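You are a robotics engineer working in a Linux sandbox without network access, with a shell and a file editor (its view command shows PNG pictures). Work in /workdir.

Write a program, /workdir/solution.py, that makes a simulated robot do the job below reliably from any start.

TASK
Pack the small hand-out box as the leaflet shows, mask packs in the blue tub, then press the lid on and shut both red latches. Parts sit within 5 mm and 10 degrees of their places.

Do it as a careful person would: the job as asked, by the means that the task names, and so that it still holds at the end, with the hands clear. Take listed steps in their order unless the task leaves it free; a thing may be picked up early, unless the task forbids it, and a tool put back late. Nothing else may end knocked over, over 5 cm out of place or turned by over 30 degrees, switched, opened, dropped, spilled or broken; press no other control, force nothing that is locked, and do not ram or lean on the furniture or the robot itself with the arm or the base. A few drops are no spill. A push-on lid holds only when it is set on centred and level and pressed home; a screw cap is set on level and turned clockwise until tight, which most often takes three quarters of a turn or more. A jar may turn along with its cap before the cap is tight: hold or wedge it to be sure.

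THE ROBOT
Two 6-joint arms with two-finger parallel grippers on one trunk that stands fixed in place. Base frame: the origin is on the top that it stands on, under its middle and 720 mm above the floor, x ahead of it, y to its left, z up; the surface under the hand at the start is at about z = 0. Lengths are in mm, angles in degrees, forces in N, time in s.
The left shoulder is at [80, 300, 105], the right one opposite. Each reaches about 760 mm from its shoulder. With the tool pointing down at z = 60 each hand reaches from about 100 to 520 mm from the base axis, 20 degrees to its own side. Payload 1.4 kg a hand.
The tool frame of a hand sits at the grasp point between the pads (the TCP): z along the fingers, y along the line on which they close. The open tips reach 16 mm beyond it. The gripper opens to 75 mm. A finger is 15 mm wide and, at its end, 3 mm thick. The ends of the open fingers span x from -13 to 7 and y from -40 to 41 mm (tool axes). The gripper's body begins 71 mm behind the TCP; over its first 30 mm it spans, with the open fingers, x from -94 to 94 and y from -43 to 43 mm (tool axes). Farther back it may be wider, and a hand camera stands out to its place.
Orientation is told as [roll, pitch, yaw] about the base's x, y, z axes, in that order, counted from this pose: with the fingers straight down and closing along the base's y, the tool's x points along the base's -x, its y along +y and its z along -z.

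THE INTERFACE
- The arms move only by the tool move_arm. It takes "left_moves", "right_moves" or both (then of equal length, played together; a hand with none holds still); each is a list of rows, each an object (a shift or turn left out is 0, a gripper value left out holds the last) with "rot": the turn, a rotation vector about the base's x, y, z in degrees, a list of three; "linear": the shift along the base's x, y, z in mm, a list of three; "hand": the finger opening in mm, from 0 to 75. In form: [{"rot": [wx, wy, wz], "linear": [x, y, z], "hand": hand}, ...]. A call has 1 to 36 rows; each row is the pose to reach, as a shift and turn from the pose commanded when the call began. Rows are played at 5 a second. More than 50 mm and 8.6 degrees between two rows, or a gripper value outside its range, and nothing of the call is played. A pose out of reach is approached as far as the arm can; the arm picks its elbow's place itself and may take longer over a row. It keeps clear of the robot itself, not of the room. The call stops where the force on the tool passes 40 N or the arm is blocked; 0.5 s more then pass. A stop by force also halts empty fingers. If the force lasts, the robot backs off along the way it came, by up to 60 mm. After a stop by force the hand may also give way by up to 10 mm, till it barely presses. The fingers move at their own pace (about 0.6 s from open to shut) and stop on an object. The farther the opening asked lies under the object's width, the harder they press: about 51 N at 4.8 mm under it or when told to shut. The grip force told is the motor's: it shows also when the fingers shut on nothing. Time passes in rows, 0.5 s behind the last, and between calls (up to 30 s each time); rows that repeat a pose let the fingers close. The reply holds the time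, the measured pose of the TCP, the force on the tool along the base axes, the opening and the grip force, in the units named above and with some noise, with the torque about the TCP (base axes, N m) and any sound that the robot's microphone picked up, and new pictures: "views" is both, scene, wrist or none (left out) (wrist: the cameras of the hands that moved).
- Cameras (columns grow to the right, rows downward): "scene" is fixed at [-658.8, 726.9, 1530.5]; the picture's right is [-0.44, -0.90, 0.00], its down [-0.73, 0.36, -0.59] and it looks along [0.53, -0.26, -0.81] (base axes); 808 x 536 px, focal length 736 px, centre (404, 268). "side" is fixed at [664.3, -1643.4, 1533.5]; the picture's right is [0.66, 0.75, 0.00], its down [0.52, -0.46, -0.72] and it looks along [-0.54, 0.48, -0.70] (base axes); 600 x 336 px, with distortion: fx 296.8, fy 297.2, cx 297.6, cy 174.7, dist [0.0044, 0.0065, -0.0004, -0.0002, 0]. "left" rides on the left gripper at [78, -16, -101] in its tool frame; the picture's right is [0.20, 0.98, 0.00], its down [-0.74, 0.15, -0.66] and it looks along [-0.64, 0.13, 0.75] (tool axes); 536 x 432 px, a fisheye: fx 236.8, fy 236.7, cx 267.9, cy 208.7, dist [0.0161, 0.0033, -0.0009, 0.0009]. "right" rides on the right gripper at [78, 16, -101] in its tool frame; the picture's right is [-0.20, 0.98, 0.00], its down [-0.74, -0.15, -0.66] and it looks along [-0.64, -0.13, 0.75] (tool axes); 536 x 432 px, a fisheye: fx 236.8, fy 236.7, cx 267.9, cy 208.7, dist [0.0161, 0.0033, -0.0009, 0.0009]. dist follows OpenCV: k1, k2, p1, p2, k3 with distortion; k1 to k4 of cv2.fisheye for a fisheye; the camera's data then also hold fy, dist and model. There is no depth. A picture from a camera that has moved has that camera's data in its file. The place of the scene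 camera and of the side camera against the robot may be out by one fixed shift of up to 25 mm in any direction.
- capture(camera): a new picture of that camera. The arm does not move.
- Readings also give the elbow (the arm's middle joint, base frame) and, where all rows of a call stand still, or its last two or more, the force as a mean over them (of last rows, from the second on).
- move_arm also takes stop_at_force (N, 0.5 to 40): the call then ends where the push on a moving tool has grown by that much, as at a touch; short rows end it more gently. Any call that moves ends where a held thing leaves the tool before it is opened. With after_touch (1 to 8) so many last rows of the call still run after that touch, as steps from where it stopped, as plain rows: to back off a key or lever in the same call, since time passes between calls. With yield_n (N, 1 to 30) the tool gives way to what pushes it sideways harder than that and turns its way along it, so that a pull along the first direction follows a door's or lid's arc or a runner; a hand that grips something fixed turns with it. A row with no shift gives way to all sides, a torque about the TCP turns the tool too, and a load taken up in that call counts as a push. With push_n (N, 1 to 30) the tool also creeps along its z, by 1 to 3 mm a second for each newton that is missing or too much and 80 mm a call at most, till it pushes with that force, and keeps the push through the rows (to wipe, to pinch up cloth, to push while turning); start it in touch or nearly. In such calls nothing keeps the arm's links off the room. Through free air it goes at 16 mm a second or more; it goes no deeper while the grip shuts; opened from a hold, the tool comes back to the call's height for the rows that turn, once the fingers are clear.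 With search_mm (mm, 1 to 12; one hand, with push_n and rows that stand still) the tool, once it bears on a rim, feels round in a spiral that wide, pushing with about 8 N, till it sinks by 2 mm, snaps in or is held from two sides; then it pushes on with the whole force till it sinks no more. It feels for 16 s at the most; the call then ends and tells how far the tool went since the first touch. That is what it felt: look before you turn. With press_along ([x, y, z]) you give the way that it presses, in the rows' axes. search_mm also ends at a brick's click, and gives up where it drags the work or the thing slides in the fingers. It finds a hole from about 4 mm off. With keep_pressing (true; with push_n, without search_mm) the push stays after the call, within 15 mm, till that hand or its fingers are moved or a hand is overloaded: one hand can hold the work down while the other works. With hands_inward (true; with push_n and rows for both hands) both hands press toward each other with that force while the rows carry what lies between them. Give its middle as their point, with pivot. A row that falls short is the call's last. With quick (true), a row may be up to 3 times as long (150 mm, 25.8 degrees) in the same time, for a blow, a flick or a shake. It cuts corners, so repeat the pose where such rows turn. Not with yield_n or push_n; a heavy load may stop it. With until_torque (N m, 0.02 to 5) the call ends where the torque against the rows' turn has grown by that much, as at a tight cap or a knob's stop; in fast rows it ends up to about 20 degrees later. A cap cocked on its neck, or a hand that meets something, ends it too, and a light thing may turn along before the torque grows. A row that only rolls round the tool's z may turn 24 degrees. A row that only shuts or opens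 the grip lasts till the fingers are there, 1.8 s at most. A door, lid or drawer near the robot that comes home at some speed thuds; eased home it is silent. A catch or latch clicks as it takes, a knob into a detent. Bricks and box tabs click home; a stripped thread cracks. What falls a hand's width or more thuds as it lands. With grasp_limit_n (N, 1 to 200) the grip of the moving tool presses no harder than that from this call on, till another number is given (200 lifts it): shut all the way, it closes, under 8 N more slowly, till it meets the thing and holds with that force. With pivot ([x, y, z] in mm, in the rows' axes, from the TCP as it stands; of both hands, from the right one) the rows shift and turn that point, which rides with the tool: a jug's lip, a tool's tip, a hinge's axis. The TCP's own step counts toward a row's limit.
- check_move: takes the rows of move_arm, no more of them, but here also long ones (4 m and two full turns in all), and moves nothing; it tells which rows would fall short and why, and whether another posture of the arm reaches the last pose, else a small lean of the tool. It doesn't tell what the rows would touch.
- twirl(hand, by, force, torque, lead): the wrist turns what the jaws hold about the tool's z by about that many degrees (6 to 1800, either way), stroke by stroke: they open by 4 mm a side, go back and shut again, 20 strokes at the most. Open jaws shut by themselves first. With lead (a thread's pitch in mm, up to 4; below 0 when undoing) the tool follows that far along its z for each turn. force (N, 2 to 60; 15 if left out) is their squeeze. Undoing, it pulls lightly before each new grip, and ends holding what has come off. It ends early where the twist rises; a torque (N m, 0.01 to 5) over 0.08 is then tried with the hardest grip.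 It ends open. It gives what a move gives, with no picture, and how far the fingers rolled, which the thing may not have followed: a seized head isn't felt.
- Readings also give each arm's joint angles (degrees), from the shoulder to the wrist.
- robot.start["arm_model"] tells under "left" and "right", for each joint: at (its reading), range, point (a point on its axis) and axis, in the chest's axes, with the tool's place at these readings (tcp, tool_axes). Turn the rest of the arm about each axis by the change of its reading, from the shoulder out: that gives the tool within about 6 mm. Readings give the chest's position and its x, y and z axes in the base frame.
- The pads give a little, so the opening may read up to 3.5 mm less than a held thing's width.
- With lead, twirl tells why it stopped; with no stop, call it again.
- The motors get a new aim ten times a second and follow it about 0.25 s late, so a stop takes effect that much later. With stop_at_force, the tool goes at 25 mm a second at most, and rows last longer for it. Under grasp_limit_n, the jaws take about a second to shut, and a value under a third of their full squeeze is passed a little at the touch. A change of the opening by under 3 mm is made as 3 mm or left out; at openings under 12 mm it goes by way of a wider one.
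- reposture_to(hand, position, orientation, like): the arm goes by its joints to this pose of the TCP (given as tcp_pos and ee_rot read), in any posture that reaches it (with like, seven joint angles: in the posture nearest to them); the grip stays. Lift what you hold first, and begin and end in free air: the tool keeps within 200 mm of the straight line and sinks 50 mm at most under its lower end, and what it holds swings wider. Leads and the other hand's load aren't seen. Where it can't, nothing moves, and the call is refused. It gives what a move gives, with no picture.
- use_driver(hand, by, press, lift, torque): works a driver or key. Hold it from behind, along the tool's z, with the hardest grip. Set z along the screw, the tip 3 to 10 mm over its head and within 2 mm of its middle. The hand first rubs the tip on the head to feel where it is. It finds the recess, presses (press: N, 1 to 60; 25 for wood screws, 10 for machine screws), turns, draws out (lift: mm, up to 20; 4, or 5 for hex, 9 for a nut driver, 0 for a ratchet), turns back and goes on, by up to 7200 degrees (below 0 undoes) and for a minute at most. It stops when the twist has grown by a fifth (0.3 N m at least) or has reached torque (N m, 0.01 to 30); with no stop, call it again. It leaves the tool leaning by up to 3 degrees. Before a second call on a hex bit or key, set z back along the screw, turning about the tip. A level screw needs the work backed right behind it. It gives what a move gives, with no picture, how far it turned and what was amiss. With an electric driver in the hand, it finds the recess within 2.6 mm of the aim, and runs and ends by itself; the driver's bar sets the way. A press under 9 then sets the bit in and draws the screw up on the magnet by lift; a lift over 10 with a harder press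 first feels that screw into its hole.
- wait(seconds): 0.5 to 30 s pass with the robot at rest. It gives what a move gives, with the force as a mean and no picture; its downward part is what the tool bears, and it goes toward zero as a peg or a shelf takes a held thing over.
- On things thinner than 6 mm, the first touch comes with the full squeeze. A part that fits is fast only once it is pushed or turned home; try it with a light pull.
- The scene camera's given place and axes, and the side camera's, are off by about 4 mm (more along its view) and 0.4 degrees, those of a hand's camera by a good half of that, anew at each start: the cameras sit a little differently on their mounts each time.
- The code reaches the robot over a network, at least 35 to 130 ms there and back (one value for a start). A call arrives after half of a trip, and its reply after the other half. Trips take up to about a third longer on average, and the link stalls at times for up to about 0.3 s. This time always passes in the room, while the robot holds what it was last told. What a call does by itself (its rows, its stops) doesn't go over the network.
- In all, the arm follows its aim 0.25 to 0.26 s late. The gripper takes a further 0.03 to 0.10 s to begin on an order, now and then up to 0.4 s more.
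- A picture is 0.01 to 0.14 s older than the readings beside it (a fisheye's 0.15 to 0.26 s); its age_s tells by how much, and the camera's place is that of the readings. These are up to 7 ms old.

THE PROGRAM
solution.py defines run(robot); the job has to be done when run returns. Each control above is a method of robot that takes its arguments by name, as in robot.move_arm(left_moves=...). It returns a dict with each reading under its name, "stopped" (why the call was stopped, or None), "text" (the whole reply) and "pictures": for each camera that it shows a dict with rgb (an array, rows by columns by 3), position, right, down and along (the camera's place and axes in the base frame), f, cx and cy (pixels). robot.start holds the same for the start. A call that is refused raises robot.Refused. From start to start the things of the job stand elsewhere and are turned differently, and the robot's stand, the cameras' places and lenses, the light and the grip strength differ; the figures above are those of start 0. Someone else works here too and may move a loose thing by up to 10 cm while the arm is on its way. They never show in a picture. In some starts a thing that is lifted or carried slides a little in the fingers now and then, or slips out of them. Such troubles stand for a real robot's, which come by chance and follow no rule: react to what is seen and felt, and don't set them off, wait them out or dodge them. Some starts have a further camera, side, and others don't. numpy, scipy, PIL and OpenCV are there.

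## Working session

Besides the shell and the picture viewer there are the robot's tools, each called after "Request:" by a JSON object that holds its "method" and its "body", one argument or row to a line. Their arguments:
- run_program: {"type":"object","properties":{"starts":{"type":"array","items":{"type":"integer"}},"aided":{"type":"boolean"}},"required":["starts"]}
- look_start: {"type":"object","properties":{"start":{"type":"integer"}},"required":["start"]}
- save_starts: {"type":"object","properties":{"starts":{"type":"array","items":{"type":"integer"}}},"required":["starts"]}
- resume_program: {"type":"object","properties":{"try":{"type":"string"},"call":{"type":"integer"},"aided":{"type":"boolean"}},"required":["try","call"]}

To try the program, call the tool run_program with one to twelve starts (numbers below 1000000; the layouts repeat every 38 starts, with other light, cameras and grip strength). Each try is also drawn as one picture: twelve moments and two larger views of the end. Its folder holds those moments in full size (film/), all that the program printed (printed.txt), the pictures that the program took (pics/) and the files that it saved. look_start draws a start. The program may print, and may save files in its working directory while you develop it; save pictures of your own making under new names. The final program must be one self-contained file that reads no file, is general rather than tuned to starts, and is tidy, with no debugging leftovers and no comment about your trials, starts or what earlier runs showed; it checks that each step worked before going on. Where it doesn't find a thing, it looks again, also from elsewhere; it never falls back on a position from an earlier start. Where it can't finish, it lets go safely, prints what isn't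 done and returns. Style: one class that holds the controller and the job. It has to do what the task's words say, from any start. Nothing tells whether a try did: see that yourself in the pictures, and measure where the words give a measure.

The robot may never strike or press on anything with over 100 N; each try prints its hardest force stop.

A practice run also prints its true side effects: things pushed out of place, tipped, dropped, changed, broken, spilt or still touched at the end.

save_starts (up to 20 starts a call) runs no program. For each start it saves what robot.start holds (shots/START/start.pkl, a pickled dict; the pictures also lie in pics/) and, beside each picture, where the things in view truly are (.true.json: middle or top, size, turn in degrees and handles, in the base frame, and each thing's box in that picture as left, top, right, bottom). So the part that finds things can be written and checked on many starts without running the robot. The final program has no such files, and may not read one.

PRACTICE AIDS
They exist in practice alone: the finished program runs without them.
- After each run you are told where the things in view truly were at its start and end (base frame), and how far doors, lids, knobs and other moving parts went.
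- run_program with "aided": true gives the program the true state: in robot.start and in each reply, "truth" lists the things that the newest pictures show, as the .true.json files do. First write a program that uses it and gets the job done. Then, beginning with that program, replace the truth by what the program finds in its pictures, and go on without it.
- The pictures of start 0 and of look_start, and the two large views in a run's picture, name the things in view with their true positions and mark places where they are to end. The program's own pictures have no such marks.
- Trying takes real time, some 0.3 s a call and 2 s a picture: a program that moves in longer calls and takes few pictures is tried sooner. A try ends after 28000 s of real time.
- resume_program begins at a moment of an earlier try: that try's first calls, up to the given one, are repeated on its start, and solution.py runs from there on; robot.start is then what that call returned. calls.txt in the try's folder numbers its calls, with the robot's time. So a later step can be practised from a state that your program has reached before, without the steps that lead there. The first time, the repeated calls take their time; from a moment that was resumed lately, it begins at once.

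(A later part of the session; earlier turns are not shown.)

Request:
{"method": "run_program", "body": {
  "starts": [145,146,147,148,149,150,151,152,153,154]
}}

```text
start 145: the program ran to its end; ended at 907 s after 308 calls; force stops 0; side effects: none; picture: runs/040_start145/film.png
truly, at the start (base frame, mm): hand-out box middle [233.0, 59.0, 38.0], turned 85.0 degrees; mask tub middle [605.0, 182.0, 22.0], turned 128.0 degrees; face mask pack middle [395.0, 357.0, 28.0], turned -12.0 degrees; pocket wipes pack middle [356.0, -359.0, 28.0], turned -79.0 degrees; pocket gel bottle middle [407.0, 17.0, 33.0], turned -161.0 degrees; face mask pack middle [251.0, 283.0, 28.0], turned -8.0 degrees; pocket wipes pack middle [439.0, -288.0, 28.0], turned 72.0 degrees; pocket gel bottle middle [232.0, -307.0, 33.0], turned 39.0 degrees; face mask pack middle [229.0, 370.0, 28.0], turned 83.0 degrees; pocket wipes pack middle [530.0, -342.0, 28.0], turned -74.0 degrees; pocket gel bottle middle [396.0, -38.0, 33.0], turned -9.0 degrees; face mask pack middle [369.0, 433.0, 28.0], turned 170.0 degrees; pocket wipes pack middle [438.0, -445.0, 28.0], turned 59.0 degrees; pocket gel bottle middle [471.0, -4.0, 33.0], turned -50.0 degrees; face mask pack middle [276.0, 549.0, 28.0], turned -19.0 degrees; pocket wipes pack middle [387.0, -190.0, 28.0], turned 1.0 degrees
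truly, at the end (base frame, mm): hand-out box middle [231.0, 57.0, 38.0], turned 85.0 degrees; mask tub middle [222.0, -23.0, 26.0], turned 84.0 degrees; face mask pack middle [188.0, -19.0, 36.0], turned -95.0 degrees; pocket wipes pack middle [233.0, 89.0, 32.0], turned 85.0 degrees; pocket gel bottle middle [173.0, 166.0, 37.0], turned 149.0 degrees; face mask pack middle [289.0, -30.0, 36.0], turned -96.0 degrees; pocket wipes pack middle [268.0, 85.0, 32.0], turned 85.0 degrees; pocket gel bottle middle [308.0, 153.0, 37.0], turned 76.0 degrees; face mask pack middle [255.0, -28.0, 36.0], turned -95.0 degrees; pocket wipes pack middle [301.0, 82.0, 32.0], turned 85.0 degrees; pocket gel bottle middle [207.0, 163.0, 37.0], turned -59.0 degrees; face mask pack middle [222.0, -21.0, 36.0], turned 84.0 degrees; pocket wipes pack middle [166.0, 95.0, 32.0], turned 85.0 degrees; pocket gel bottle middle [275.0, 157.0, 37.0], turned -26.0 degrees; face mask pack middle [154.0, -15.0, 36.0], turned -95.0 degrees; pocket wipes pack middle [200.0, 92.0, 32.0], turned 85.0 degrees
The box is packed and shut.

start 146: the program ran to its end; ended at 982 s after 327 calls; force stops 0; side effects: none; picture: runs/040_start146/film.png
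truly, at the start (base frame, mm): hand-out box middle [255.0, 134.0, 38.0], turned 87.0 degrees; mask tub middle [549.0, 328.0, 22.0], turned 21.0 degrees; face mask pack middle [164.0, 336.0, 28.0], turned 0.0 degrees; pocket wipes pack middle [466.0, -91.0, 28.0], turned -74.0 degrees; pocket gel bottle middle [416.0, -294.0, 33.0], turned -131.0 degrees; face mask pack middle [133.0, 431.0, 28.0], turned 153.0 degrees; pocket wipes pack middle [262.0, -74.0, 28.0], turned 3.0 degrees; pocket gel bottle middle [553.0, 143.0, 33.0], turned -27.0 degrees; face mask pack middle [204.0, 542.0, 28.0], turned -35.0 degrees; pocket wipes pack middle [132.0, -108.0, 28.0], turned 25.0 degrees; pocket gel bottle middle [449.0, -193.0, 33.0], turned -29.0 degrees; face mask pack middle [306.0, 400.0, 28.0], turned -14.0 degrees; pocket wipes pack middle [349.0, -380.0, 28.0], turned 61.0 degrees; pocket gel bottle middle [317.0, -128.0, 33.0], turned -89.0 degrees; face mask pack middle [186.0, 685.0, 28.0], turned -88.0 degrees; pocket wipes pack middle [344.0, -214.0, 28.0], turned 87.0 degrees
truly, at the end (base frame, mm): hand-out box middle [251.0, 124.0, 38.0], turned 88.0 degrees; mask tub middle [247.0, 41.0, 26.0], turned -93.0 degrees; face mask pack middle [314.0, 37.0, 36.0], turned -92.0 degrees; pocket wipes pack middle [285.0, 157.0, 32.0], turned -92.0 degrees; pocket gel bottle middle [220.0, 230.0, 37.0], turned -73.0 degrees; face mask pack middle [178.0, 46.0, 36.0], turned 87.0 degrees; pocket wipes pack middle [320.0, 153.0, 32.0], turned -91.0 degrees; pocket gel bottle middle [323.0, 225.0, 37.0], turned -33.0 degrees; face mask pack middle [280.0, 38.0, 36.0], turned 88.0 degrees; pocket wipes pack middle [217.0, 158.0, 32.0], turned 88.0 degrees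; pocket gel bottle middle [255.0, 227.0, 37.0], turned 59.0 degrees; face mask pack middle [213.0, 41.0, 36.0], turned -92.0 degrees; pocket wipes pack middle [185.0, 160.0, 32.0], turned 88.0 degrees; pocket gel bottle middle [288.0, 226.0, 37.0], turned -108.0 degrees; face mask pack middle [246.0, 40.0, 36.0], turned 87.0 degrees; pocket wipes pack middle [252.0, 157.0, 32.0], turned 88.0 degrees
The box is packed and shut.

start 147: the program ran to its end; ended at 950 s after 331 calls; force stops 0; side effects: none; picture: runs/040_start147/film.png
truly, at the start (base frame, mm): hand-out box middle [332.0, 191.0, 38.0], turned -92.0 degrees; mask tub middle [623.0, 301.0, 22.0], turned -87.0 degrees; face mask pack middle [428.0, 486.0, 28.0], turned -127.0 degrees; pocket wipes pack middle [336.0, -28.0, 28.0], turned -6.0 degrees; pocket gel bottle middle [444.0, -72.0, 33.0], turned -65.0 degrees; face mask pack middle [250.0, 529.0, 28.0], turned 163.0 degrees; pocket wipes pack middle [394.0, -133.0, 28.0], turned 163.0 degrees; pocket gel bottle middle [641.0, 70.0, 33.0], turned 179.0 degrees; face mask pack middle [508.0, 396.0, 28.0], turned -175.0 degrees; pocket wipes pack middle [213.0, -284.0, 28.0], turned 22.0 degrees; pocket gel bottle middle [230.0, -41.0, 33.0], turned 42.0 degrees; face mask pack middle [375.0, 681.0, 28.0], turned -72.0 degrees; pocket wipes pack middle [156.0, -112.0, 28.0], turned -158.0 degrees; pocket gel bottle middle [517.0, -125.0, 33.0], turned 127.0 degrees; face mask pack middle [183.0, 646.0, 28.0], turned 2.0 degrees; pocket wipes pack middle [413.0, -310.0, 28.0], turned -15.0 degrees
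truly, at the end (base frame, mm): hand-out box middle [330.0, 197.0, 38.0], turned -92.0 degrees; mask tub middle [330.0, 276.0, 26.0], turned -92.0 degrees; face mask pack middle [363.0, 273.0, 36.0], turned 88.0 degrees; pocket wipes pack middle [363.0, 164.0, 32.0], turned -92.0 degrees; pocket gel bottle middle [259.0, 96.0, 37.0], turned -3.0 degrees; face mask pack middle [295.0, 275.0, 36.0], turned 88.0 degrees; pocket wipes pack middle [329.0, 162.0, 32.0], turned -92.0 degrees; face mask pack middle [398.0, 274.0, 36.0], turned 88.0 degrees; pocket wipes pack middle [398.0, 163.0, 32.0], turned 88.0 degrees; face mask pack middle [262.0, 277.0, 36.0], turned 88.0 degrees; pocket wipes pack middle [295.0, 167.0, 32.0], turned 88.0 degrees; face mask pack middle [329.0, 274.0, 36.0], turned -92.0 degrees; pocket wipes pack middle [262.0, 167.0, 32.0], turned 88.0 degrees; hand-out box lid middle [330.0, 197.0, 88.0], turned -92.0 degrees; left red latch middle [336.0, 355.0, 75.0], turned to -0.0 degrees (shut 0.0, open 100.0); right red latch middle [325.0, 38.0, 75.0], turned to 0.0 degrees (shut 0.0, open 100.0)
truly, parts that move: left red latch turns from 0 (shut) to 100 (open) degrees: -0 at the start, -0 to -0 on the way, -0 at the end; right red latch turns from 0 (shut) to 100 (open) degrees: 0 at the start, 0 to 0 on the way, 0 at the end
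The box is packed and shut.

start 148: the program ran to its end; ended at 1454 s after 477 calls; force stops 0; side effects: none; picture: runs/040_start148/film.png
truly, at the start (base frame, mm): hand-out box middle [259.0, -59.0, 38.0], turned -176.0 degrees; mask tub middle [587.0, 96.0, 22.0], turned -97.0 degrees; face mask pack middle [380.0, 203.0, 28.0], turned -78.0 degrees; pocket wipes pack middle [341.0, -257.0, 28.0], turned 5.0 degrees; pocket gel bottle middle [518.0, -47.0, 33.0], turned 44.0 degrees; face mask pack middle [420.0, 113.0, 28.0], turned 5.0 degrees; pocket wipes pack middle [489.0, -226.0, 28.0], turned 94.0 degrees; pocket gel bottle middle [507.0, -379.0, 33.0], turned 57.0 degrees; face mask pack middle [205.0, 128.0, 28.0], turned 32.0 degrees; pocket wipes pack middle [262.0, -340.0, 28.0], turned 0.0 degrees; pocket gel bottle middle [604.0, -75.0, 33.0], turned 141.0 degrees; face mask pack middle [232.0, 307.0, 28.0], turned -26.0 degrees; pocket wipes pack middle [340.0, -461.0, 28.0], turned -30.0 degrees; pocket gel bottle middle [440.0, -472.0, 33.0], turned -65.0 degrees; face mask pack middle [385.0, 514.0, 28.0], turned 0.0 degrees; pocket wipes pack middle [224.0, -245.0, 28.0], turned -93.0 degrees
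truly, at the end (base frame, mm): hand-out box middle [270.0, -70.0, 38.0], turned -171.0 degrees; mask tub middle [349.0, -55.0, 26.0], turned 10.0 degrees; face mask pack middle [339.0, 12.0, 36.0], turned 10.0 degrees; pocket wipes pack middle [245.0, -108.0, 32.0], turned 9.0 degrees; pocket gel bottle middle [174.0, -120.0, 37.0], turned 24.0 degrees; face mask pack middle [343.0, -21.0, 36.0], turned 10.0 degrees; pocket wipes pack middle [226.0, -7.0, 32.0], turned -171.0 degrees; pocket gel bottle middle [170.0, -87.0, 37.0], turned 83.0 degrees; face mask pack middle [356.0, -87.0, 36.0], turned 10.0 degrees; pocket wipes pack middle [234.0, -41.0, 32.0], turned 10.0 degrees; pocket gel bottle middle [180.0, -154.0, 37.0], turned -166.0 degrees; face mask pack middle [362.0, -121.0, 36.0], turned 11.0 degrees; pocket wipes pack middle [236.0, -75.0, 32.0], turned 10.0 degrees; pocket gel bottle middle [158.0, -19.0, 37.0], turned -34.0 degrees; face mask pack middle [348.0, -54.0, 36.0], turned 10.0 degrees; pocket wipes pack middle [250.0, -142.0, 32.0], turned -170.0 degrees
Setback: a mask would not go in
Setback: a mask would not go in
Setback: a wipes slipped out of the fingers
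Setback: a bottle would not go in
The box is packed and shut.

start 149: the program ran to its end; ended at 516 s after 168 calls; force stops 0; side effects: none; picture: runs/040_start149/film.png
truly, at the start (base frame, mm): hand-out box middle [290.0, 155.0, 38.0], turned 179.0 degrees; mask tub middle [583.0, 213.0, 22.0], turned 10.0 degrees; face mask pack middle [234.0, 424.0, 28.0], turned -36.0 degrees; pocket wipes pack middle [239.0, 1.0, 28.0], turned -7.0 degrees; pocket gel bottle middle [251.0, -181.0, 33.0], turned -86.0 degrees; face mask pack middle [375.0, 416.0, 28.0], turned 157.0 degrees; pocket wipes pack middle [294.0, -370.0, 28.0], turned 5.0 degrees; pocket gel bottle middle [292.0, -127.0, 33.0], turned 74.0 degrees; face mask pack middle [194.0, 768.0, 28.0], turned 103.0 degrees; pocket wipes pack middle [483.0, -236.0, 28.0], turned 125.0 degrees; pocket gel bottle middle [399.0, -275.0, 33.0], turned 33.0 degrees; face mask pack middle [132.0, 604.0, 28.0], turned -23.0 degrees; pocket wipes pack middle [337.0, -194.0, 28.0], turned -3.0 degrees; pocket gel bottle middle [457.0, -125.0, 33.0], turned 139.0 degrees; face mask pack middle [285.0, 746.0, 28.0], turned -10.0 degrees; pocket wipes pack middle [310.0, -279.0, 28.0], turned 131.0 degrees
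truly, at the end (base frame, mm): hand-out box middle [291.0, 155.0, 38.0], turned 179.0 degrees; mask tub middle [373.0, 156.0, 26.0], turned 0.0 degrees; face mask pack middle [374.0, 156.0, 36.0], turned 1.0 degrees; pocket wipes pack middle [260.0, 190.0, 32.0], turned -1.0 degrees; pocket gel bottle middle [251.0, -181.0, 33.0], turned -86.0 degrees; face mask pack middle [374.0, 189.0, 36.0], turned -179.0 degrees; pocket wipes pack middle [255.0, 121.0, 32.0], turned -1.0 degrees; pocket gel bottle middle [292.0, -127.0, 33.0], turned 74.0 degrees; face mask pack middle [375.0, 89.0, 36.0], turned 0.0 degrees; pocket wipes pack middle [165.0, -41.0, 28.0], turned -89.0 degrees; pocket gel bottle middle [399.0, -275.0, 33.0], turned 33.0 degrees; face mask pack middle [372.0, 121.0, 36.0], turned -180.0 degrees; pocket wipes pack middle [256.0, 156.0, 32.0], turned -1.0 degrees; pocket gel bottle middle [457.0, -125.0, 33.0], turned 139.0 degrees; face mask pack middle [371.0, 223.0, 36.0], turned 0.0 degrees; pocket wipes pack middle [259.0, 87.0, 32.0], turned 180.0 degrees
Traceback (most recent call last):
  File "solution.py", line 2533, in run
    begin(robot).run()
    ~~~~~~~~~~~~~~~~^^
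  File "solution.py", line 2396, in run
    self.attempt(self.step)
    ~~~~~~~~~~~~^^^^^^^^^^^
  File "solution.py", line 2386, in attempt
    action(*args)
    ~~~~~~^^^^^^^
  File "solution.py", line 2382, in step
    self.advance(kind)
    ~~~~~~~~~~~~^^^^^^
  File "solution.py", line 2264, in advance
    self.stand(carry.hand, carry.thing, frame, place)
    ~~~~~~~~~~^^^^^^^^^^^^^^^^^^^^^^^^^^^^^^^^^^^^^^^
  File "solution.py", line 2147, in stand
    self.let_go(hand, thing, [raised(laid(thing.kind, self.tool(hand) @ thing.T), place[2, 3] if frame else 0)])
    ~~~~~~~~~~~^^^^^^^^^^^^^^^^^^^^^^^^^^^^^^^^^^^^^^^^^^^^^^^^^^^^^^^^^^^^^^^^^^^^^^^^^^^^^^^^^^^^^^^^^^^^^^^^^
  File "solution.py", line 2158, in let_go
    self.judge(hand, thing, guesses)
    ~~~~~~~~~~^^^^^^^^^^^^^^^^^^^^^^
  File "solution.py", line 2164, in judge
    self.look(hand, unsure=thing)
    ~~~~~~~~~^^^^^^^^^^^^^^^^^^^^
  File "solution.py", line 1866, in look
    lost = self.scene.follow(shot, unsure)
  File "solution.py", line 1031, in follow
    shares = self.match(shot, things)
  File "solution.py", line 1021, in match
    self.seek(shot, things)
    ~~~~~~~~~^^^^^^^^^^^^^^
  File "solution.py", line 668, in seek
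    U, S, V = (part[..., :8] if i < 2 else part[:8] for i, part in enumerate(np.linalg.svd(self.jacobian(shot, e)[:, :-6] @ L, False)))
                                                                             ~~~~~~~~~~~~~^^^^^^^^^^^^^^^^^^^^^^^^^^^^^^^^^^^^^^^^^^^
numpy.linalg.LinAlgError: SVD did not converge

start 150: the program ran to its end; ended at 916 s after 309 calls; force stops 0; side effects: none; picture: runs/040_start150/film.png
truly, at the start (base frame, mm): hand-out box middle [333.0, -1.0, 38.0], turned -87.0 degrees; mask tub middle [617.0, 83.0, 22.0], turned 91.0 degrees; face mask pack middle [183.0, 248.0, 28.0], turned -70.0 degrees; pocket wipes pack middle [510.0, -371.0, 28.0], turned 57.0 degrees; pocket gel bottle middle [393.0, -367.0, 33.0], turned -169.0 degrees; face mask pack middle [338.0, 269.0, 28.0], turned 177.0 degrees; pocket wipes pack middle [517.0, -154.0, 28.0], turned -150.0 degrees; pocket gel bottle middle [309.0, -346.0, 33.0], turned -132.0 degrees; face mask pack middle [398.0, 488.0, 28.0], turned -94.0 degrees; pocket wipes pack middle [398.0, -241.0, 28.0], turned 125.0 degrees; pocket gel bottle middle [531.0, -229.0, 33.0], turned -95.0 degrees; face mask pack middle [320.0, 370.0, 28.0], turned 11.0 degrees; pocket wipes pack middle [225.0, -278.0, 28.0], turned -15.0 degrees; pocket gel bottle middle [351.0, -435.0, 33.0], turned -86.0 degrees; face mask pack middle [192.0, 496.0, 28.0], turned 75.0 degrees; pocket wipes pack middle [155.0, -485.0, 28.0], turned 149.0 degrees
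truly, at the end (base frame, mm): hand-out box middle [333.0, 2.0, 38.0], turned -87.0 degrees; mask tub middle [327.0, 81.0, 26.0], turned 93.0 degrees; face mask pack middle [394.0, 84.0, 36.0], turned -87.0 degrees; pocket wipes pack middle [267.0, -34.0, 32.0], turned 92.0 degrees; pocket gel bottle middle [270.0, -103.0, 37.0], turned -59.0 degrees; face mask pack middle [327.0, 80.0, 36.0], turned 92.0 degrees; pocket wipes pack middle [368.0, -27.0, 32.0], turned -87.0 degrees; pocket gel bottle middle [303.0, -102.0, 37.0], turned -24.0 degrees; face mask pack middle [259.0, 78.0, 36.0], turned 93.0 degrees; pocket wipes pack middle [334.0, -29.0, 32.0], turned -87.0 degrees; pocket gel bottle middle [406.0, -96.0, 37.0], turned -19.0 degrees; face mask pack middle [293.0, 78.0, 36.0], turned -88.0 degrees; pocket wipes pack middle [402.0, -30.0, 32.0], turned 93.0 degrees; pocket gel bottle middle [373.0, -100.0, 37.0], turned -53.0 degrees; face mask pack middle [362.0, 80.0, 36.0], turned -88.0 degrees; pocket wipes pack middle [300.0, -31.0, 32.0], turned -88.0 degrees
The box is packed and shut.

start 151: the program ran to its end; ended at 864 s after 297 calls; force stops 0; side effects: none; picture: runs/040_start151/film.png
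truly, at the start (base frame, mm): hand-out box middle [271.0, 20.0, 38.0], turned 81.0 degrees; mask tub middle [497.0, 31.0, 22.0], turned -1.0 degrees; face mask pack middle [476.0, 222.0, 28.0], turned -11.0 degrees; pocket wipes pack middle [227.0, -218.0, 28.0], turned -21.0 degrees; pocket gel bottle middle [408.0, -284.0, 33.0], turned -9.0 degrees; face mask pack middle [274.0, 265.0, 28.0], turned 101.0 degrees; pocket wipes pack middle [262.0, -500.0, 28.0], turned -152.0 degrees; pocket gel bottle middle [486.0, -115.0, 33.0], turned 135.0 degrees; face mask pack middle [195.0, 536.0, 28.0], turned -170.0 degrees; pocket wipes pack middle [470.0, -434.0, 28.0], turned 77.0 degrees; pocket gel bottle middle [365.0, -218.0, 33.0], turned -4.0 degrees; face mask pack middle [365.0, 367.0, 28.0], turned -23.0 degrees; pocket wipes pack middle [333.0, -323.0, 28.0], turned 56.0 degrees; pocket gel bottle middle [508.0, -194.0, 33.0], turned -90.0 degrees; face mask pack middle [194.0, 278.0, 28.0], turned 85.0 degrees; pocket wipes pack middle [223.0, -339.0, 28.0], turned 180.0 degrees
truly, at the end (base frame, mm): hand-out box middle [268.0, 16.0, 38.0], turned 81.0 degrees; mask tub middle [254.0, -61.0, 26.0], turned -99.0 degrees; face mask pack middle [287.0, -68.0, 36.0], turned -99.0 degrees; pocket wipes pack middle [239.0, 52.0, 32.0], turned 82.0 degrees; pocket gel bottle middle [216.0, 127.0, 37.0], turned 74.0 degrees; face mask pack middle [187.0, -50.0, 36.0], turned 82.0 degrees; pocket wipes pack middle [205.0, 57.0, 32.0], turned -98.0 degrees; pocket gel bottle middle [350.0, 107.0, 37.0], turned -160.0 degrees; face mask pack middle [255.0, -62.0, 36.0], turned 82.0 degrees; pocket wipes pack middle [306.0, 42.0, 32.0], turned -99.0 degrees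; pocket gel bottle middle [250.0, 123.0, 37.0], turned 66.0 degrees; face mask pack middle [221.0, -56.0, 36.0], turned -98.0 degrees; pocket wipes pack middle [273.0, 47.0, 32.0], turned 82.0 degrees; pocket gel bottle middle [317.0, 113.0, 37.0], turned -25.0 degrees; face mask pack middle [321.0, -72.0, 36.0], turned 82.0 degrees; pocket wipes pack middle [341.0, 38.0, 32.0], turned -98.0 degrees
The box is packed and shut.

start 152: the program ran to its end; ended at 1580 s after 533 calls; force stops 0; side effects: none; picture: runs/040_start152/film.png
truly, at the start (base frame, mm): hand-out box middle [235.0, 209.0, 38.0], turned 91.0 degrees; mask tub middle [532.0, 252.0, 22.0], turned 92.0 degrees; face mask pack middle [592.0, 389.0, 28.0], turned -2.0 degrees; pocket wipes pack middle [162.0, -212.0, 28.0], turned -28.0 degrees; pocket gel bottle middle [430.0, -328.0, 33.0], turned 161.0 degrees; face mask pack middle [332.0, 448.0, 28.0], turned -6.0 degrees; pocket wipes pack middle [241.0, -81.0, 28.0], turned -72.0 degrees; pocket gel bottle middle [430.0, 100.0, 33.0], turned 90.0 degrees; face mask pack middle [181.0, 653.0, 28.0], turned -45.0 degrees; pocket wipes pack middle [491.0, -178.0, 28.0], turned 170.0 degrees; pocket gel bottle middle [409.0, 36.0, 33.0], turned -73.0 degrees; face mask pack middle [114.0, 417.0, 28.0], turned -8.0 degrees; pocket wipes pack middle [344.0, -54.0, 28.0], turned 138.0 degrees; pocket gel bottle middle [561.0, 135.0, 33.0], turned -133.0 degrees; face mask pack middle [234.0, 460.0, 28.0], turned 85.0 degrees; pocket wipes pack middle [311.0, -344.0, 28.0], turned -70.0 degrees
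truly, at the end (base frame, mm): hand-out box middle [203.0, 157.0, 38.0], turned 77.0 degrees; mask tub middle [182.0, 79.0, 26.0], turned 76.0 degrees; face mask pack middle [247.0, 63.0, 36.0], turned -104.0 degrees; pocket wipes pack middle [276.0, 172.0, 32.0], turned -104.0 degrees; pocket gel bottle middle [193.0, 266.0, 37.0], turned 32.0 degrees; face mask pack middle [180.0, 79.0, 36.0], turned -104.0 degrees; pocket wipes pack middle [210.0, 188.0, 32.0], turned -103.0 degrees; pocket gel bottle middle [259.0, 249.0, 37.0], turned 113.0 degrees; face mask pack middle [214.0, 69.0, 36.0], turned 76.0 degrees; pocket wipes pack middle [177.0, 197.0, 32.0], turned -104.0 degrees; pocket gel bottle middle [292.0, 240.0, 37.0], turned -55.0 degrees; face mask pack middle [115.0, 95.0, 36.0], turned -104.0 degrees; pocket wipes pack middle [243.0, 180.0, 32.0], turned 77.0 degrees; pocket gel bottle middle [227.0, 258.0, 37.0], turned -69.0 degrees; face mask pack middle [148.0, 87.0, 36.0], turned -104.0 degrees; pocket wipes pack middle [145.0, 206.0, 32.0], turned 77.0 degrees
Setback: a mask would not go in
Setback: a bottle would not go in
Setback: a bottle would not go in
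Setback: a lid would not go in
Setback: a lid would not go in
Setback: a lid would not go in
Setback: the box is not where it was
The box is packed and shut.

start 153: the program ran to its end; ended at 962 s after 325 calls; force stops 0; side effects: none; picture: runs/040_start153/film.png
truly, at the start (base frame, mm): hand-out box middle [298.0, 96.0, 38.0], turned -18.0 degrees; mask tub middle [667.0, 122.0, 22.0], turned -76.0 degrees; face mask pack middle [280.0, 291.0, 28.0], turned 4.0 degrees; pocket wipes pack middle [475.0, -177.0, 28.0], turned -112.0 degrees; pocket gel bottle middle [540.0, -72.0, 33.0], turned 86.0 degrees; face mask pack middle [552.0, 259.0, 28.0], turned -138.0 degrees; pocket wipes pack middle [202.0, -153.0, 28.0], turned -118.0 degrees; pocket gel bottle middle [550.0, -141.0, 33.0], turned -71.0 degrees; face mask pack middle [244.0, 458.0, 28.0], turned -25.0 degrees; pocket wipes pack middle [307.0, -205.0, 28.0], turned 11.0 degrees; pocket gel bottle middle [456.0, -416.0, 33.0], turned 26.0 degrees; face mask pack middle [415.0, 303.0, 28.0], turned 152.0 degrees; pocket wipes pack middle [439.0, -291.0, 28.0], turned 158.0 degrees; pocket gel bottle middle [351.0, -134.0, 33.0], turned 2.0 degrees; face mask pack middle [254.0, 353.0, 28.0], turned 9.0 degrees; pocket wipes pack middle [355.0, -446.0, 28.0], turned 137.0 degrees
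truly, at the end (base frame, mm): hand-out box middle [297.0, 93.0, 38.0], turned -19.0 degrees; mask tub middle [220.0, 119.0, 26.0], turned 162.0 degrees; face mask pack middle [231.0, 150.0, 36.0], turned -18.0 degrees; pocket wipes pack middle [353.0, 146.0, 32.0], turned -18.0 degrees; pocket gel bottle middle [406.0, 93.0, 37.0], turned 146.0 degrees; face mask pack middle [198.0, 54.0, 36.0], turned 162.0 degrees; pocket wipes pack middle [338.0, 116.0, 32.0], turned -18.0 degrees; pocket gel bottle middle [418.0, 125.0, 37.0], turned -9.0 degrees; face mask pack middle [242.0, 184.0, 36.0], turned -18.0 degrees; pocket wipes pack middle [317.0, 50.0, 32.0], turned -19.0 degrees; pocket gel bottle middle [375.0, -4.0, 37.0], turned 113.0 degrees; face mask pack middle [209.0, 87.0, 36.0], turned 162.0 degrees; pocket wipes pack middle [306.0, 18.0, 32.0], turned 161.0 degrees; pocket gel bottle middle [386.0, 28.0, 37.0], turned -13.0 degrees; face mask pack middle [220.0, 118.0, 36.0], turned -19.0 degrees; pocket wipes pack middle [327.0, 82.0, 32.0], turned 161.0 degrees
The box is packed and shut.

start 154: the program ran to its end; ended at 892 s after 304 calls; force stops 0; side effects: none; picture: runs/040_start154/film.png
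truly, at the start (base frame, mm): hand-out box middle [320.0, 0.0, 38.0], turned -84.0 degrees; mask tub middle [571.0, 86.0, 22.0], turned -173.0 degrees; face mask pack middle [334.0, 208.0, 28.0], turned 167.0 degrees; pocket wipes pack middle [463.0, -222.0, 28.0], turned 1.0 degrees; pocket gel bottle middle [488.0, -154.0, 33.0], turned 127.0 degrees; face mask pack middle [336.0, 265.0, 28.0], turned 2.0 degrees; pocket wipes pack middle [315.0, -244.0, 28.0], turned -83.0 degrees; pocket gel bottle middle [454.0, -319.0, 33.0], turned 87.0 degrees; face mask pack middle [224.0, 455.0, 28.0], turned -57.0 degrees; pocket wipes pack middle [329.0, -364.0, 28.0], turned 80.0 degrees; pocket gel bottle middle [450.0, -367.0, 33.0], turned 56.0 degrees; face mask pack middle [138.0, 222.0, 28.0], turned -92.0 degrees; pocket wipes pack middle [398.0, -347.0, 28.0], turned -96.0 degrees; pocket gel bottle middle [466.0, -517.0, 33.0], turned 86.0 degrees; face mask pack middle [353.0, 417.0, 28.0], turned -74.0 degrees; pocket wipes pack middle [273.0, -537.0, 28.0], turned 91.0 degrees
truly, at the end (base frame, mm): hand-out box middle [317.0, 2.0, 38.0], turned -84.0 degrees; mask tub middle [305.0, 81.0, 26.0], turned -84.0 degrees; face mask pack middle [237.0, 75.0, 36.0], turned 96.0 degrees; pocket wipes pack middle [320.0, -30.0, 32.0], turned 96.0 degrees; pocket gel bottle middle [328.0, -101.0, 37.0], turned 121.0 degrees; face mask pack middle [272.0, 76.0, 36.0], turned -85.0 degrees; pocket wipes pack middle [388.0, -22.0, 32.0], turned -84.0 degrees; pocket gel bottle middle [260.0, -109.0, 37.0], turned 178.0 degrees; face mask pack middle [306.0, 79.0, 36.0], turned 96.0 degrees; pocket wipes pack middle [354.0, -25.0, 32.0], turned -84.0 degrees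; pocket gel bottle middle [294.0, -105.0, 37.0], turned 168.0 degrees; face mask pack middle [372.0, 87.0, 36.0], turned -84.0 degrees; pocket wipes pack middle [253.0, -37.0, 32.0], turned -85.0 degrees; pocket gel bottle middle [362.0, -97.0, 37.0], turned 110.0 degrees; face mask pack middle [339.0, 82.0, 36.0], turned 96.0 degrees; pocket wipes pack middle [286.0, -33.0, 32.0], turned -84.0 degrees
The box is packed and shut.
```

```bash
cd /workdir; sed -n 320,700p dev/solution_039.txt
```

```text
def ramp(x, low, high):
    return np.clip((x - low) / (high - low), 0, 1)


class Shot:
    """A hand camera's picture: its lens, its colour maps and the arm's readings."""

    def __init__(self, hand, reply):
        pic = reply['pictures'][hand]
        self.hand, self.width = hand, reply[hand + '_width']
        self.q = ik(hand, read_pose(reply, hand))
        self.limbs = limbs(hand, read_pose(reply, hand))[:1] + limbs(other(hand), read_pose(reply, other(hand)))
        self.focal, self.centre = np.array([pic['f'], pic['fy']]), np.array([pic['cx'], pic['cy']])
        self.dist = np.r_[np.array(pic['dist'])[::-1], 1]
        self.rgb = pic['rgb'][:ROWS]
        self.slack = np.zeros(6)
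        self.T = self.tool = self.clear = self.maps = self.patches = None

    def pixels(self, Q):
        r = np.hypot(Q[..., 0], Q[..., 1]) + 1e-9
        angle = np.arctan2(r, Q[..., 2])
        bent = angle * np.polyval(self.dist, np.minimum(angle * angle, 2.5))
        return Q[..., :2] * (bent / r)[..., None] * self.focal + self.centre

    def project(self, P):
        return self.pixels((P - self.T[:3, 3]) @ self.T[:3, :3])

    def sees(self, uv):
        return sample(self.clear, uv) > 0.9

    def paint(self, image, V, value):
        """Fills the outline of a convex body in an image."""
        a, b, f = spread(V, hull(V, self.T[:3, 3]), 2.0)
        cv2.fillPoly(image, [self.project(V[a] + (V[b] - V[a]) * f).astype(np.int32)], value)

    def mask_hand(self):
        """Marks the pixels that lie in the lens's circle and not on the hand."""
        hidden = np.zeros(self.rgb.shape[:2], np.uint8)
        for V in [finger(self.width, s, k) for s in (1, -1) for k in range(3)] + [corners(slab(-90, 10, -48, 48, -75, -60))]:
            self.paint(hidden, apply(self.tool, V), 1)
        clear = np.zeros_like(hidden)
        cv2.circle(clear, tuple(self.centre.astype(int)), 260, 1, -1)
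        clear[:2] = clear[-2:] = 0
        self.clear = (clear * (1 - cv2.dilate(hidden, np.ones((9, 9), np.uint8)))).astype(np.float32)

    def table_colours(self):
        x, y = np.meshgrid(np.arange(100, 520, 12.0), np.arange(-450, 600, 12.0))
        uv = self.project(np.c_[x.ravel(), y.ravel(), np.zeros(x.size)])
        uv = uv[self.sees(uv)]
        return sample(cv2.blur(self.rgb, (3, 3)), uv).astype(float) if len(uv) else np.zeros((0, 3))

    def develop(self, tint):
        """Contrast maps to find edges in, and maps of how much each pixel looks like each kind of thing."""
        image = cv2.GaussianBlur(self.rgb.astype(np.float32), (0, 0), 0.7) / tint.astype(np.float32)
        level = np.percentile(image.mean(2)[self.clear > 0], 75)
        R, G, B = cv2.split(image / np.float32(level))
        Y = (R + G + B) / 3
        near, wide = cv2.GaussianBlur(Y, (0, 0), 3) + 0.1, cv2.GaussianBlur(Y, (0, 0), 10) + 0.1
        self.maps = [Y / wide, (G - R - 2 * np.maximum(B - G, 0)) / near, (B - R) / near, (R - B) / near, (R - G) / near,
                     -Y / wide, 3 * Y / wide]
        self.tones = np.dstack([R, G, B]) / near[..., None]
        u, v = (R - G) / (Y + 0.05), (G - B) / (Y + 0.05)
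        blue = ramp(-u, 0.08, 0.22) * ramp(-v, 0.03, 0.13)
        self.hues = {GREEN: ramp(-u, 0.15, 0.35) * ramp(v, 0, 0.12), BLUE: blue, DARK: blue,
                     ORANGE: ramp(u, 0.25, 0.45) * ramp(v, 0.17, 0.32), RED: ramp(R - G - Y / 10, 0.02, 0.1) * ramp(0.4 * u - v, 0.02, 0.08)}
        lights = {GREEN: ramp(Y, 0.15, 0.3), BLUE: ramp(Y, 0.4, 0.6), DARK: ramp(-Y, -0.65, -0.45), ORANGE: ramp(Y, 0.25, 0.45), RED: 1}
        self.patches = {colour: self.hues[colour] * light for colour, light in lights.items()}

    def contrast(self, colour, uv, n, half, offsets):
        """How much each offset along n looks like the end of a patch of that colour or, with a half width, like a bright strip."""
        def at(o):
            return uv[:, None] + n[:, None] * o[..., None]

        def fall(image, o):
            return sample(image, at(o - 0.8)) - sample(image, at(o + 0.8))

        offsets, image = np.broadcast_to(offsets, (len(uv), len(offsets))), self.maps[colour]
        if half.max() > 0:
            half = np.maximum(half, 1.2)[:, None]
            return np.sqrt(np.maximum(fall(image, offsets + half), 0) * np.maximum(-fall(image, offsets - half), 0))
        found = np.maximum(fall(image, offsets), 0)
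        if colour in self.hues and colour != DARK:
            found += 0.35 * norm(fall(self.tones, offsets)) * sample(self.hues[colour], at(offsets - 2.2))
        return found


# ---------------------------------------------------------------- what is where

# An arm's errors: joint zeros, shift and tilt of its foot, the camera's mount, sag, joint gains.
ARM_SPREAD = np.array([1, 1, 1.2, 4, 3, 2.5] + [15, 10, 10, 0.7, 0.8] + [2.6, 2.6, 2.6, 0.25, 0.25, 0.25] + [0.1, 0.1, 0.35] + [0.006] * 6)
ARM_MEAN = np.array([0, 0.4, -0.6, 0, 0, 0] + [0, 0, -2, 0, -0.7] + [0, 0, 0, -0.1, -0.2, 0] + [-0.03, 0.03, 0.3]
                    + [-0.004, -0.001, 0.006, -0.002, 0.005, -0.001])
# What changes in them from one posture to the next.
ARM_DRIFT = np.array([0.06, 0.06, 0.08, 0.15, 0.15, 0.15] + [0.4, 0.4, 0.3] + [0] * 17)
MOUNT = slice(11, 17)
NA = len(ARM_SPREAD)
SLACK = np.array([0.5, 0.5, 0.5, 0.15, 0.15, 0.15])
STANDING = np.array([12, 12, 0.3, 0.15, 0.15, 8])
EDGE_NOISE = 1.3


def joint_terms(q):
    """How each of the zeros, sags and gains bears on each joint."""
    lean, fore, pitch = np.radians([q[1], q[1] + q[2] - 90, q[1] + q[2] + q[3] - 180])
    wrist = -1.7 * np.sin(pitch)
    elbow = 4.9 * np.cos(fore - 0.24) + wrist
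    sag = np.zeros((6, 3))
    sag[1, 0], sag[2, 1], sag[3, 2] = 8.5 * np.sin(lean) + elbow - 8.5, elbow - 5, wrist
    return np.hstack([np.eye(6), np.zeros((6, 11)), sag, np.diag(q - (0, 25, 73, 80, 90, 0))])


def pivoted(T, about):
    """The nudges of T for shifts and for turns about a point, as columns."""
    A = np.eye(6)
    A[:3, 3:] = np.radians(np.cross(np.eye(3), T[:3, 3] - about)).T
    return A


class Thing:
    """Something of the job. T is its pose in the base frame, or in the tool frame of its holder."""

    def __init__(self, kind, T):
        self.kind, self.T = kind, T
        self.holder = self.grip = None
        self.packed = self.knocked = False
        self.marks, self.solids, self.clear_solids = MARKS[kind], SOLIDS[kind], CLEAR_SOLIDS.get(kind, [])
        self.bounds, self.tries = BOUNDS[kind], dict.fromkeys(SIDE, 0)

    def middle(self):
        return apply(self.T, MIDDLE[self.kind])

    def top(self):
        return apply(self.T, corners(self.bounds))[:, 2].max()

    def fallen(self):
        return self.T[2, 2] < 0.75

    def swings(self):
        """Whether it may turn between the pads. Small things only slide down, unless they have met something."""
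        return self.knocked or self.kind in ('tub', 'lid')

    def play(self):
        """How much it is likely to move between the pads from one look to the next."""
        return np.array((1.2, 0.2, 1.4, 0.3, 1.4, 0.3) if self.swings() else (0.25, 0.1, 1.4, 0.15, 0.5, 0.15))


class Scene:
    """One joint estimate of the arms' errors and the things' poses, fitted to edges in the pictures."""

    def __init__(self, start):
        self.errors = {hand: ARM_MEAN for hand in SIDE}
        self.mount, self.tint, self.greys = {}, {}, {hand: [] for hand in SIDE}
        for hand in SIDE:
            pic = start['pictures'][hand]
            axes = Rotation.from_matrix(np.column_stack([pic['right'], pic['down'], pic['along']])).as_matrix()
            self.mount[hand] = inv(read_pose(start, hand)) @ pose(pic['position'], axes)
        self.things, self.wall = [], 630
        self.cov = np.diag(np.tile(ARM_SPREAD, 2) ** 2)
        for hand in SIDE:
            A = np.zeros((3, 2 * NA))
            A[:, self.columns(hand)] = self.sensitivity(hand, ik(hand, polar(hand, 0, 340, 130)), np.eye(4))[:3]
            A[:, self.columns(hand)[MOUNT]] = 0
            self.cov = np.linalg.inv(np.linalg.inv(self.cov) + A.T @ A / 5.0 ** 2)

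    def columns(self, what):
        if isinstance(what, str):
            return NA * list(SIDE).index(what) + np.arange(NA)
        return 2 * NA + 6 * self.things.index(what) + np.arange(6)

    def add(self, kind, T, spread_=STANDING):
        thing = Thing(kind, T)
        self.things.append(thing)
        self.cov = np.pad(self.cov, (0, 6))
        self.doubt(thing, spread_)
        return thing

    def remove(self, thing):
        columns = self.columns(thing)
        self.cov = np.delete(np.delete(self.cov, columns, 0), columns, 1)
        self.things.remove(thing)

    def doubt(self, what, by, anew=False):
        columns = self.columns(what)
        if anew:
            self.cov[columns] = self.cov[:, columns] = 0
        self.cov[columns, columns] += np.square(by)

    def loosen(self, things, by, about):
        """Allows that the things have moved as one, by a shift and a turn about a point."""
        A = np.zeros((len(self.cov), 6))
        for thing in things:
            A[self.columns(thing)] = pivoted(thing.T, about)
        self.cov = self.cov + (A * np.square(by)) @ A.T

    def tie(self, thing, frame, place):
        """A thing stands at a place on a frame: it is as level as that, and from now on it moves with the frame."""
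        thing.T = nudge(place, np.clip(gap(thing.T, place), -3, 3) * (1, 1, 0, 0, 0, 1))
        A = np.eye(len(self.cov))
        A[self.columns(thing)] = pivoted(thing.T, frame.T[:3, 3]) @ A[self.columns(frame)]
        self.cov = A @ self.cov @ A.T
        self.doubt(thing, (1, 1, 0.3, 0.4, 0.3, 0.7))

    def foot(self, hand):
        e, at = self.errors[hand], pose(shoulder(hand))
        return nudge(at, np.r_[e[6:11], 0]) @ inv(at)

    def true_pose(self, hand, q):
        """Where the tool really is when its joints read q."""
        return self.foot(hand) @ fk(hand, q + joint_terms(q) @ self.errors[hand])

    def joints_for(self, hand, T):
        """What the joints read when the tool really is at T."""
        true = ik(hand, inv(self.foot(hand)) @ T)
        return true - joint_terms(true - self.errors[hand][:6]) @ self.errors[hand]

    def sensitivity(self, hand, q, mount):
        """The nudge of a frame on the tool for each of the arm's errors."""
        terms = joint_terms(q)
        points, axes, tool = chain(hand, q + terms @ self.errors[hand])
        at, R = apply(tool, mount[:3, 3]), tool[:3, :3]
        A = np.vstack([np.radians(np.cross(axes, at - points)).T, axes.T]) @ terms
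        A[:3, 6:9], A[3:5, 9:11] = np.eye(3), np.eye(2)
        A[:3, 9:11] = np.radians(np.cross(np.eye(3)[:2], at - points[0])).T
        A[:3, 11:14] = A[3:, 14:17] = R
        return A

    def aim(self, shot):
        shot.tool = nudge(self.true_pose(shot.hand, shot.q), shot.slack)
        shot.T = shot.tool @ nudge(self.mount[shot.hand], self.errors[shot.hand][MOUNT])

    def shot(self, hand, reply):
        shot = Shot(hand, reply)
        self.aim(shot)
        shot.mask_hand()
        colours = shot.table_colours()
        colours = colours[(colours.min(1) > 50) & (colours.max(1) < 250)]
        self.greys[hand].append(colours[::4] / colours[::4].mean(1, keepdims=True))
        greys = np.vstack(self.greys[hand][:12])
        shot.develop(np.median(greys, 0) if len(greys) > 30 else np.ones(3))
        return shot

    def place(self, thing, shot):
        return shot.tool @ thing.T if thing.holder else thing.T

    def hidden(self, shot, P, owner):
        """Which of the points lie behind an arm or a thing. Each is on the thing that owner tells.
        The clear box hides what stands behind it, but not what is in it."""
        eye = shot.T[:3, 3]
        out = np.any([behind(eye, P, T, blocks, 1).any(1) for T, blocks in shot.limbs], 0)
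        for k, thing in enumerate(self.things):
            if thing.holder in (None, shot.hand):
                T = self.place(thing, shot)
                covered = behind(eye, P, T, thing.solids + thing.clear_solids, np.where(owner == k, 12, 1))
                within = np.all(np.abs(apply(inv(T), P))[:, :2] < thing.bounds[1, :2], 1) & (thing.kind == 'box')
                covered[(owner == k) | within, len(thing.solids):] = False
                out |= covered.any(1)
        return out

    def edges(self, shot, things):
        """Points along the things' marks that the shot can show, with the direction across each mark."""
        eye, parts = shot.T[:3, 3], []
        for thing in things:
            T = self.place(thing, shot)
            local = apply(inv(T), eye)
            if thing.holder not in (None, shot.hand) or norm(local) > (800 if thing.kind == 'box' else 650):
                continue
            for k, (colour, half, V, facing) in enumerate(thing.marks):
                if half < 0 and shot.width > 1:
                    continue
                order = np.arange(len(V)) if half else hull(V, local)
                a, b, f = spread(V, order, 3.0 if colour == ORANGE or half < 0 else 6.0)
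                P = V[a] + (V[b] - V[a]) * f
                across = unit(np.cross(V[b] - V[a], P - local))
                if np.sum(across * (P - V.mean(0))) < 0:
                    across = -across
                part = np.c_[P, apply(T, P), across @ T[:3, :3].T,
                             np.tile((self.things.index(thing), colour, half, k), (len(P), 1)), a, b, f]
                parts.append(part[np.sum(unit(P * facing) * unit(local - P), 1) > 0.36] if facing else part)
        E = np.vstack(parts) if parts else np.zeros((0, 16))
        if len(E):
            E = E[shot.sees(shot.project(E[:, 3:6])) | (E[:, 11] < 0)]
        if len(E):
            E = E[~self.hidden(shot, E[:, 3:6], E[:, 9])]
        uv = shot.project(E[:, 3:6])
        step = shot.project(E[:, 3:6] + E[:, 6:9]) - uv
        return dict(local=E[:, :3], P=E[:, 3:6], across=E[:, 6:9], owner=E[:, 9].astype(int), colour=E[:, 10].astype(int),
                    uv=uv, n=unit(step), scale=norm(step), half=E[:, 11] * norm(step), mark=E[:, 12].astype(int), abf=E[:, 13:])

    def responses(self, shot, e, offsets):
        out = np.zeros((len(e['uv']), len(offsets)), np.float32)
        for colour, strip in set(zip(e['colour'], e['half'] > 0)):
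            k = (e['colour'] == colour) & ((e['half'] > 0) == strip)
            out[k] = shot.contrast(colour, e['uv'][k], e['n'][k], e['half'][k], offsets)
        return out

    def measure(self, shot, things, reach):
        """Each edge point with how far off the picture shows it (pixels) and how clearly."""
        e = self.edges(shot, things)
        offsets = np.arange(-reach, reach + 0.1, 0.5)
        found = self.responses(shot, e, offsets)
        rows, last = np.arange(len(found)), len(offsets) - 2
        k = np.clip(np.argmax(found * np.exp(-(offsets / reach) ** 2), 1), 1, last)
        for _ in range(2):
            k = np.clip(k + np.sign(found[rows, k + 1] - found[rows, k]).clip(0).astype(int) - (found[rows, k - 1] > found[rows, k]), 1, last)
        a, b, c = found[rows, k - 1], found[rows, k], found[rows, k + 1]
        e['off'] = offsets[k] + 0.5 * np.clip(0.5 * (a - c) / np.minimum(a - 2 * b + c, -1e-6), -1, 1)
        e['clarity'] = ramp(b, 0.025, np.where(e['colour'] == GREY, 0.08, 0.16)) * (b >= np.maximum(a, c))
        e['good'] = e['clarity'] * ramp(np.abs(e['off']) / np.maximum(e['scale'], 1.2), 1.6, 0.8)
        return e

    def slopes(self, e, about):
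        """Pixels that each edge point moves across its mark for a nudge about a point."""
        g = e['across'] * e['scale'][:, None]
        return np.hstack([g, np.radians(np.cross(e['P'] - about, g))])

    def jacobian(self, shot, e):
        """Pixels that each edge point moves for each unknown; the last six columns are for the shot's own slack."""
        J = np.zeros((len(e['uv']), len(self.cov) + 6))
        arm = self.columns(shot.hand)
        J[:, arm] = -self.slopes(e, shot.T[:3, 3]) @ self.sensitivity(shot.hand, shot.q, self.mount[shot.hand])
        J[:, -6:] = -self.slopes(e, shot.tool[:3, 3])
        for owner in np.unique(e['owner']):
            thing, k = self.things[owner], np.flatnonzero(e['owner'] == owner)
            slopes = self.slopes(e, self.place(thing, shot)[:3, 3])[k]
            if thing.holder:
                slopes = (slopes.reshape(-1, 3) @ shot.tool[:3, :3]).reshape(-1, 6)
                J[np.ix_(k, np.setdiff1d(np.arange(J.shape[1]), arm[MOUNT]))] = 0
            J[np.ix_(k, self.columns(thing))] = slopes
        return J

    def shift(self, step):
        for hand in SIDE:
            self.errors[hand] = self.errors[hand] + step[self.columns(hand)]
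        for thing in self.things:
            thing.T = nudge(thing.T, step[self.columns(thing)])

    def state(self):
        return dict(self.errors), list(self.things), [thing.T for thing in self.things], self.cov.copy()

    def restore(self, state):
        self.errors, self.things, self.cov = dict(state[0]), list(state[1]), state[3].copy()
        for thing, T in zip(self.things, state[2]):
            thing.T = T

    def seek(self, shot, things):
        """Searches all that is still in doubt for the best match with one picture, and goes there."""
        self.aim(shot)
        e = self.edges(shot, things)
        if len(e['uv']) < 12:
            return
        offsets = np.arange(-40, 40.1, 0.5)
        found = np.minimum(self.responses(shot, e, offsets), np.where(e['colour'] == GREY, 0.15, 0.4)[:, None])
        found = cv2.GaussianBlur(found, (0, 1), 2.5)
        found[:, [0, -1]] = 0
        L = np.linalg.cholesky(self.cov)
        U, S, V = (part[..., :8] if i < 2 else part[:8] for i, part in enumerate(np.linalg.svd(self.jacobian(shot, e)[:, :-6] @ L, False)))
        rng, rows = np.random.default_rng(0), np.arange(len(found))
        tries = np.vstack([np.zeros(8), rng.normal(size=(5000, 8))])
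        for width in 0.55 ** np.arange(1, 8):
            at = np.clip(np.round(2 * (tries @ (U * S).T - offsets[0])).astype(int), 0, len(offsets) - 1)
            best = tries[np.argsort(0.05 * np.sum(tries ** 2, 1) - found[rows, at].sum(1))[:40]]
            tries = np.vstack([best, best[rng.integers(0, 40, 1500)] + rng.normal(size=(1500, 8)) * width])
        self.shift(L @ V.T @ best[0])
        self.aim(shot)

    def fit(self, shots, things, reaches=(5, 4, 3, 3), keep=True):
        """Draws the estimate toward the pictures. With keep, what they tell is also counted as known from now on."""
        prior = np.linalg.inv(self.cov)
        n = len(prior)
        moved = np.concatenate([np.zeros(n)] + [shot.slack for shot in shots])
        for reach in reaches:
            H = np.zeros((len(moved), len(moved)))
            H[:n, :n], H[n:, n:] = prior, np.diag(np.tile(SLACK, len(shots)) ** -2)
            pull = -H @ moved
            for i, shot in enumerate(shots):
                self.aim(shot)
                e = shot.e = self.measure(shot, things, reach)
                J, k = self.jacobian(shot, e), np.r_[:n, n + 6 * i + np.arange(6)]
                weight = e['w'] = e['clarity'] / (1 + (e['off'] / (0.45 * reach)) ** 2) ** 2 / EDGE_NOISE ** 2
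```

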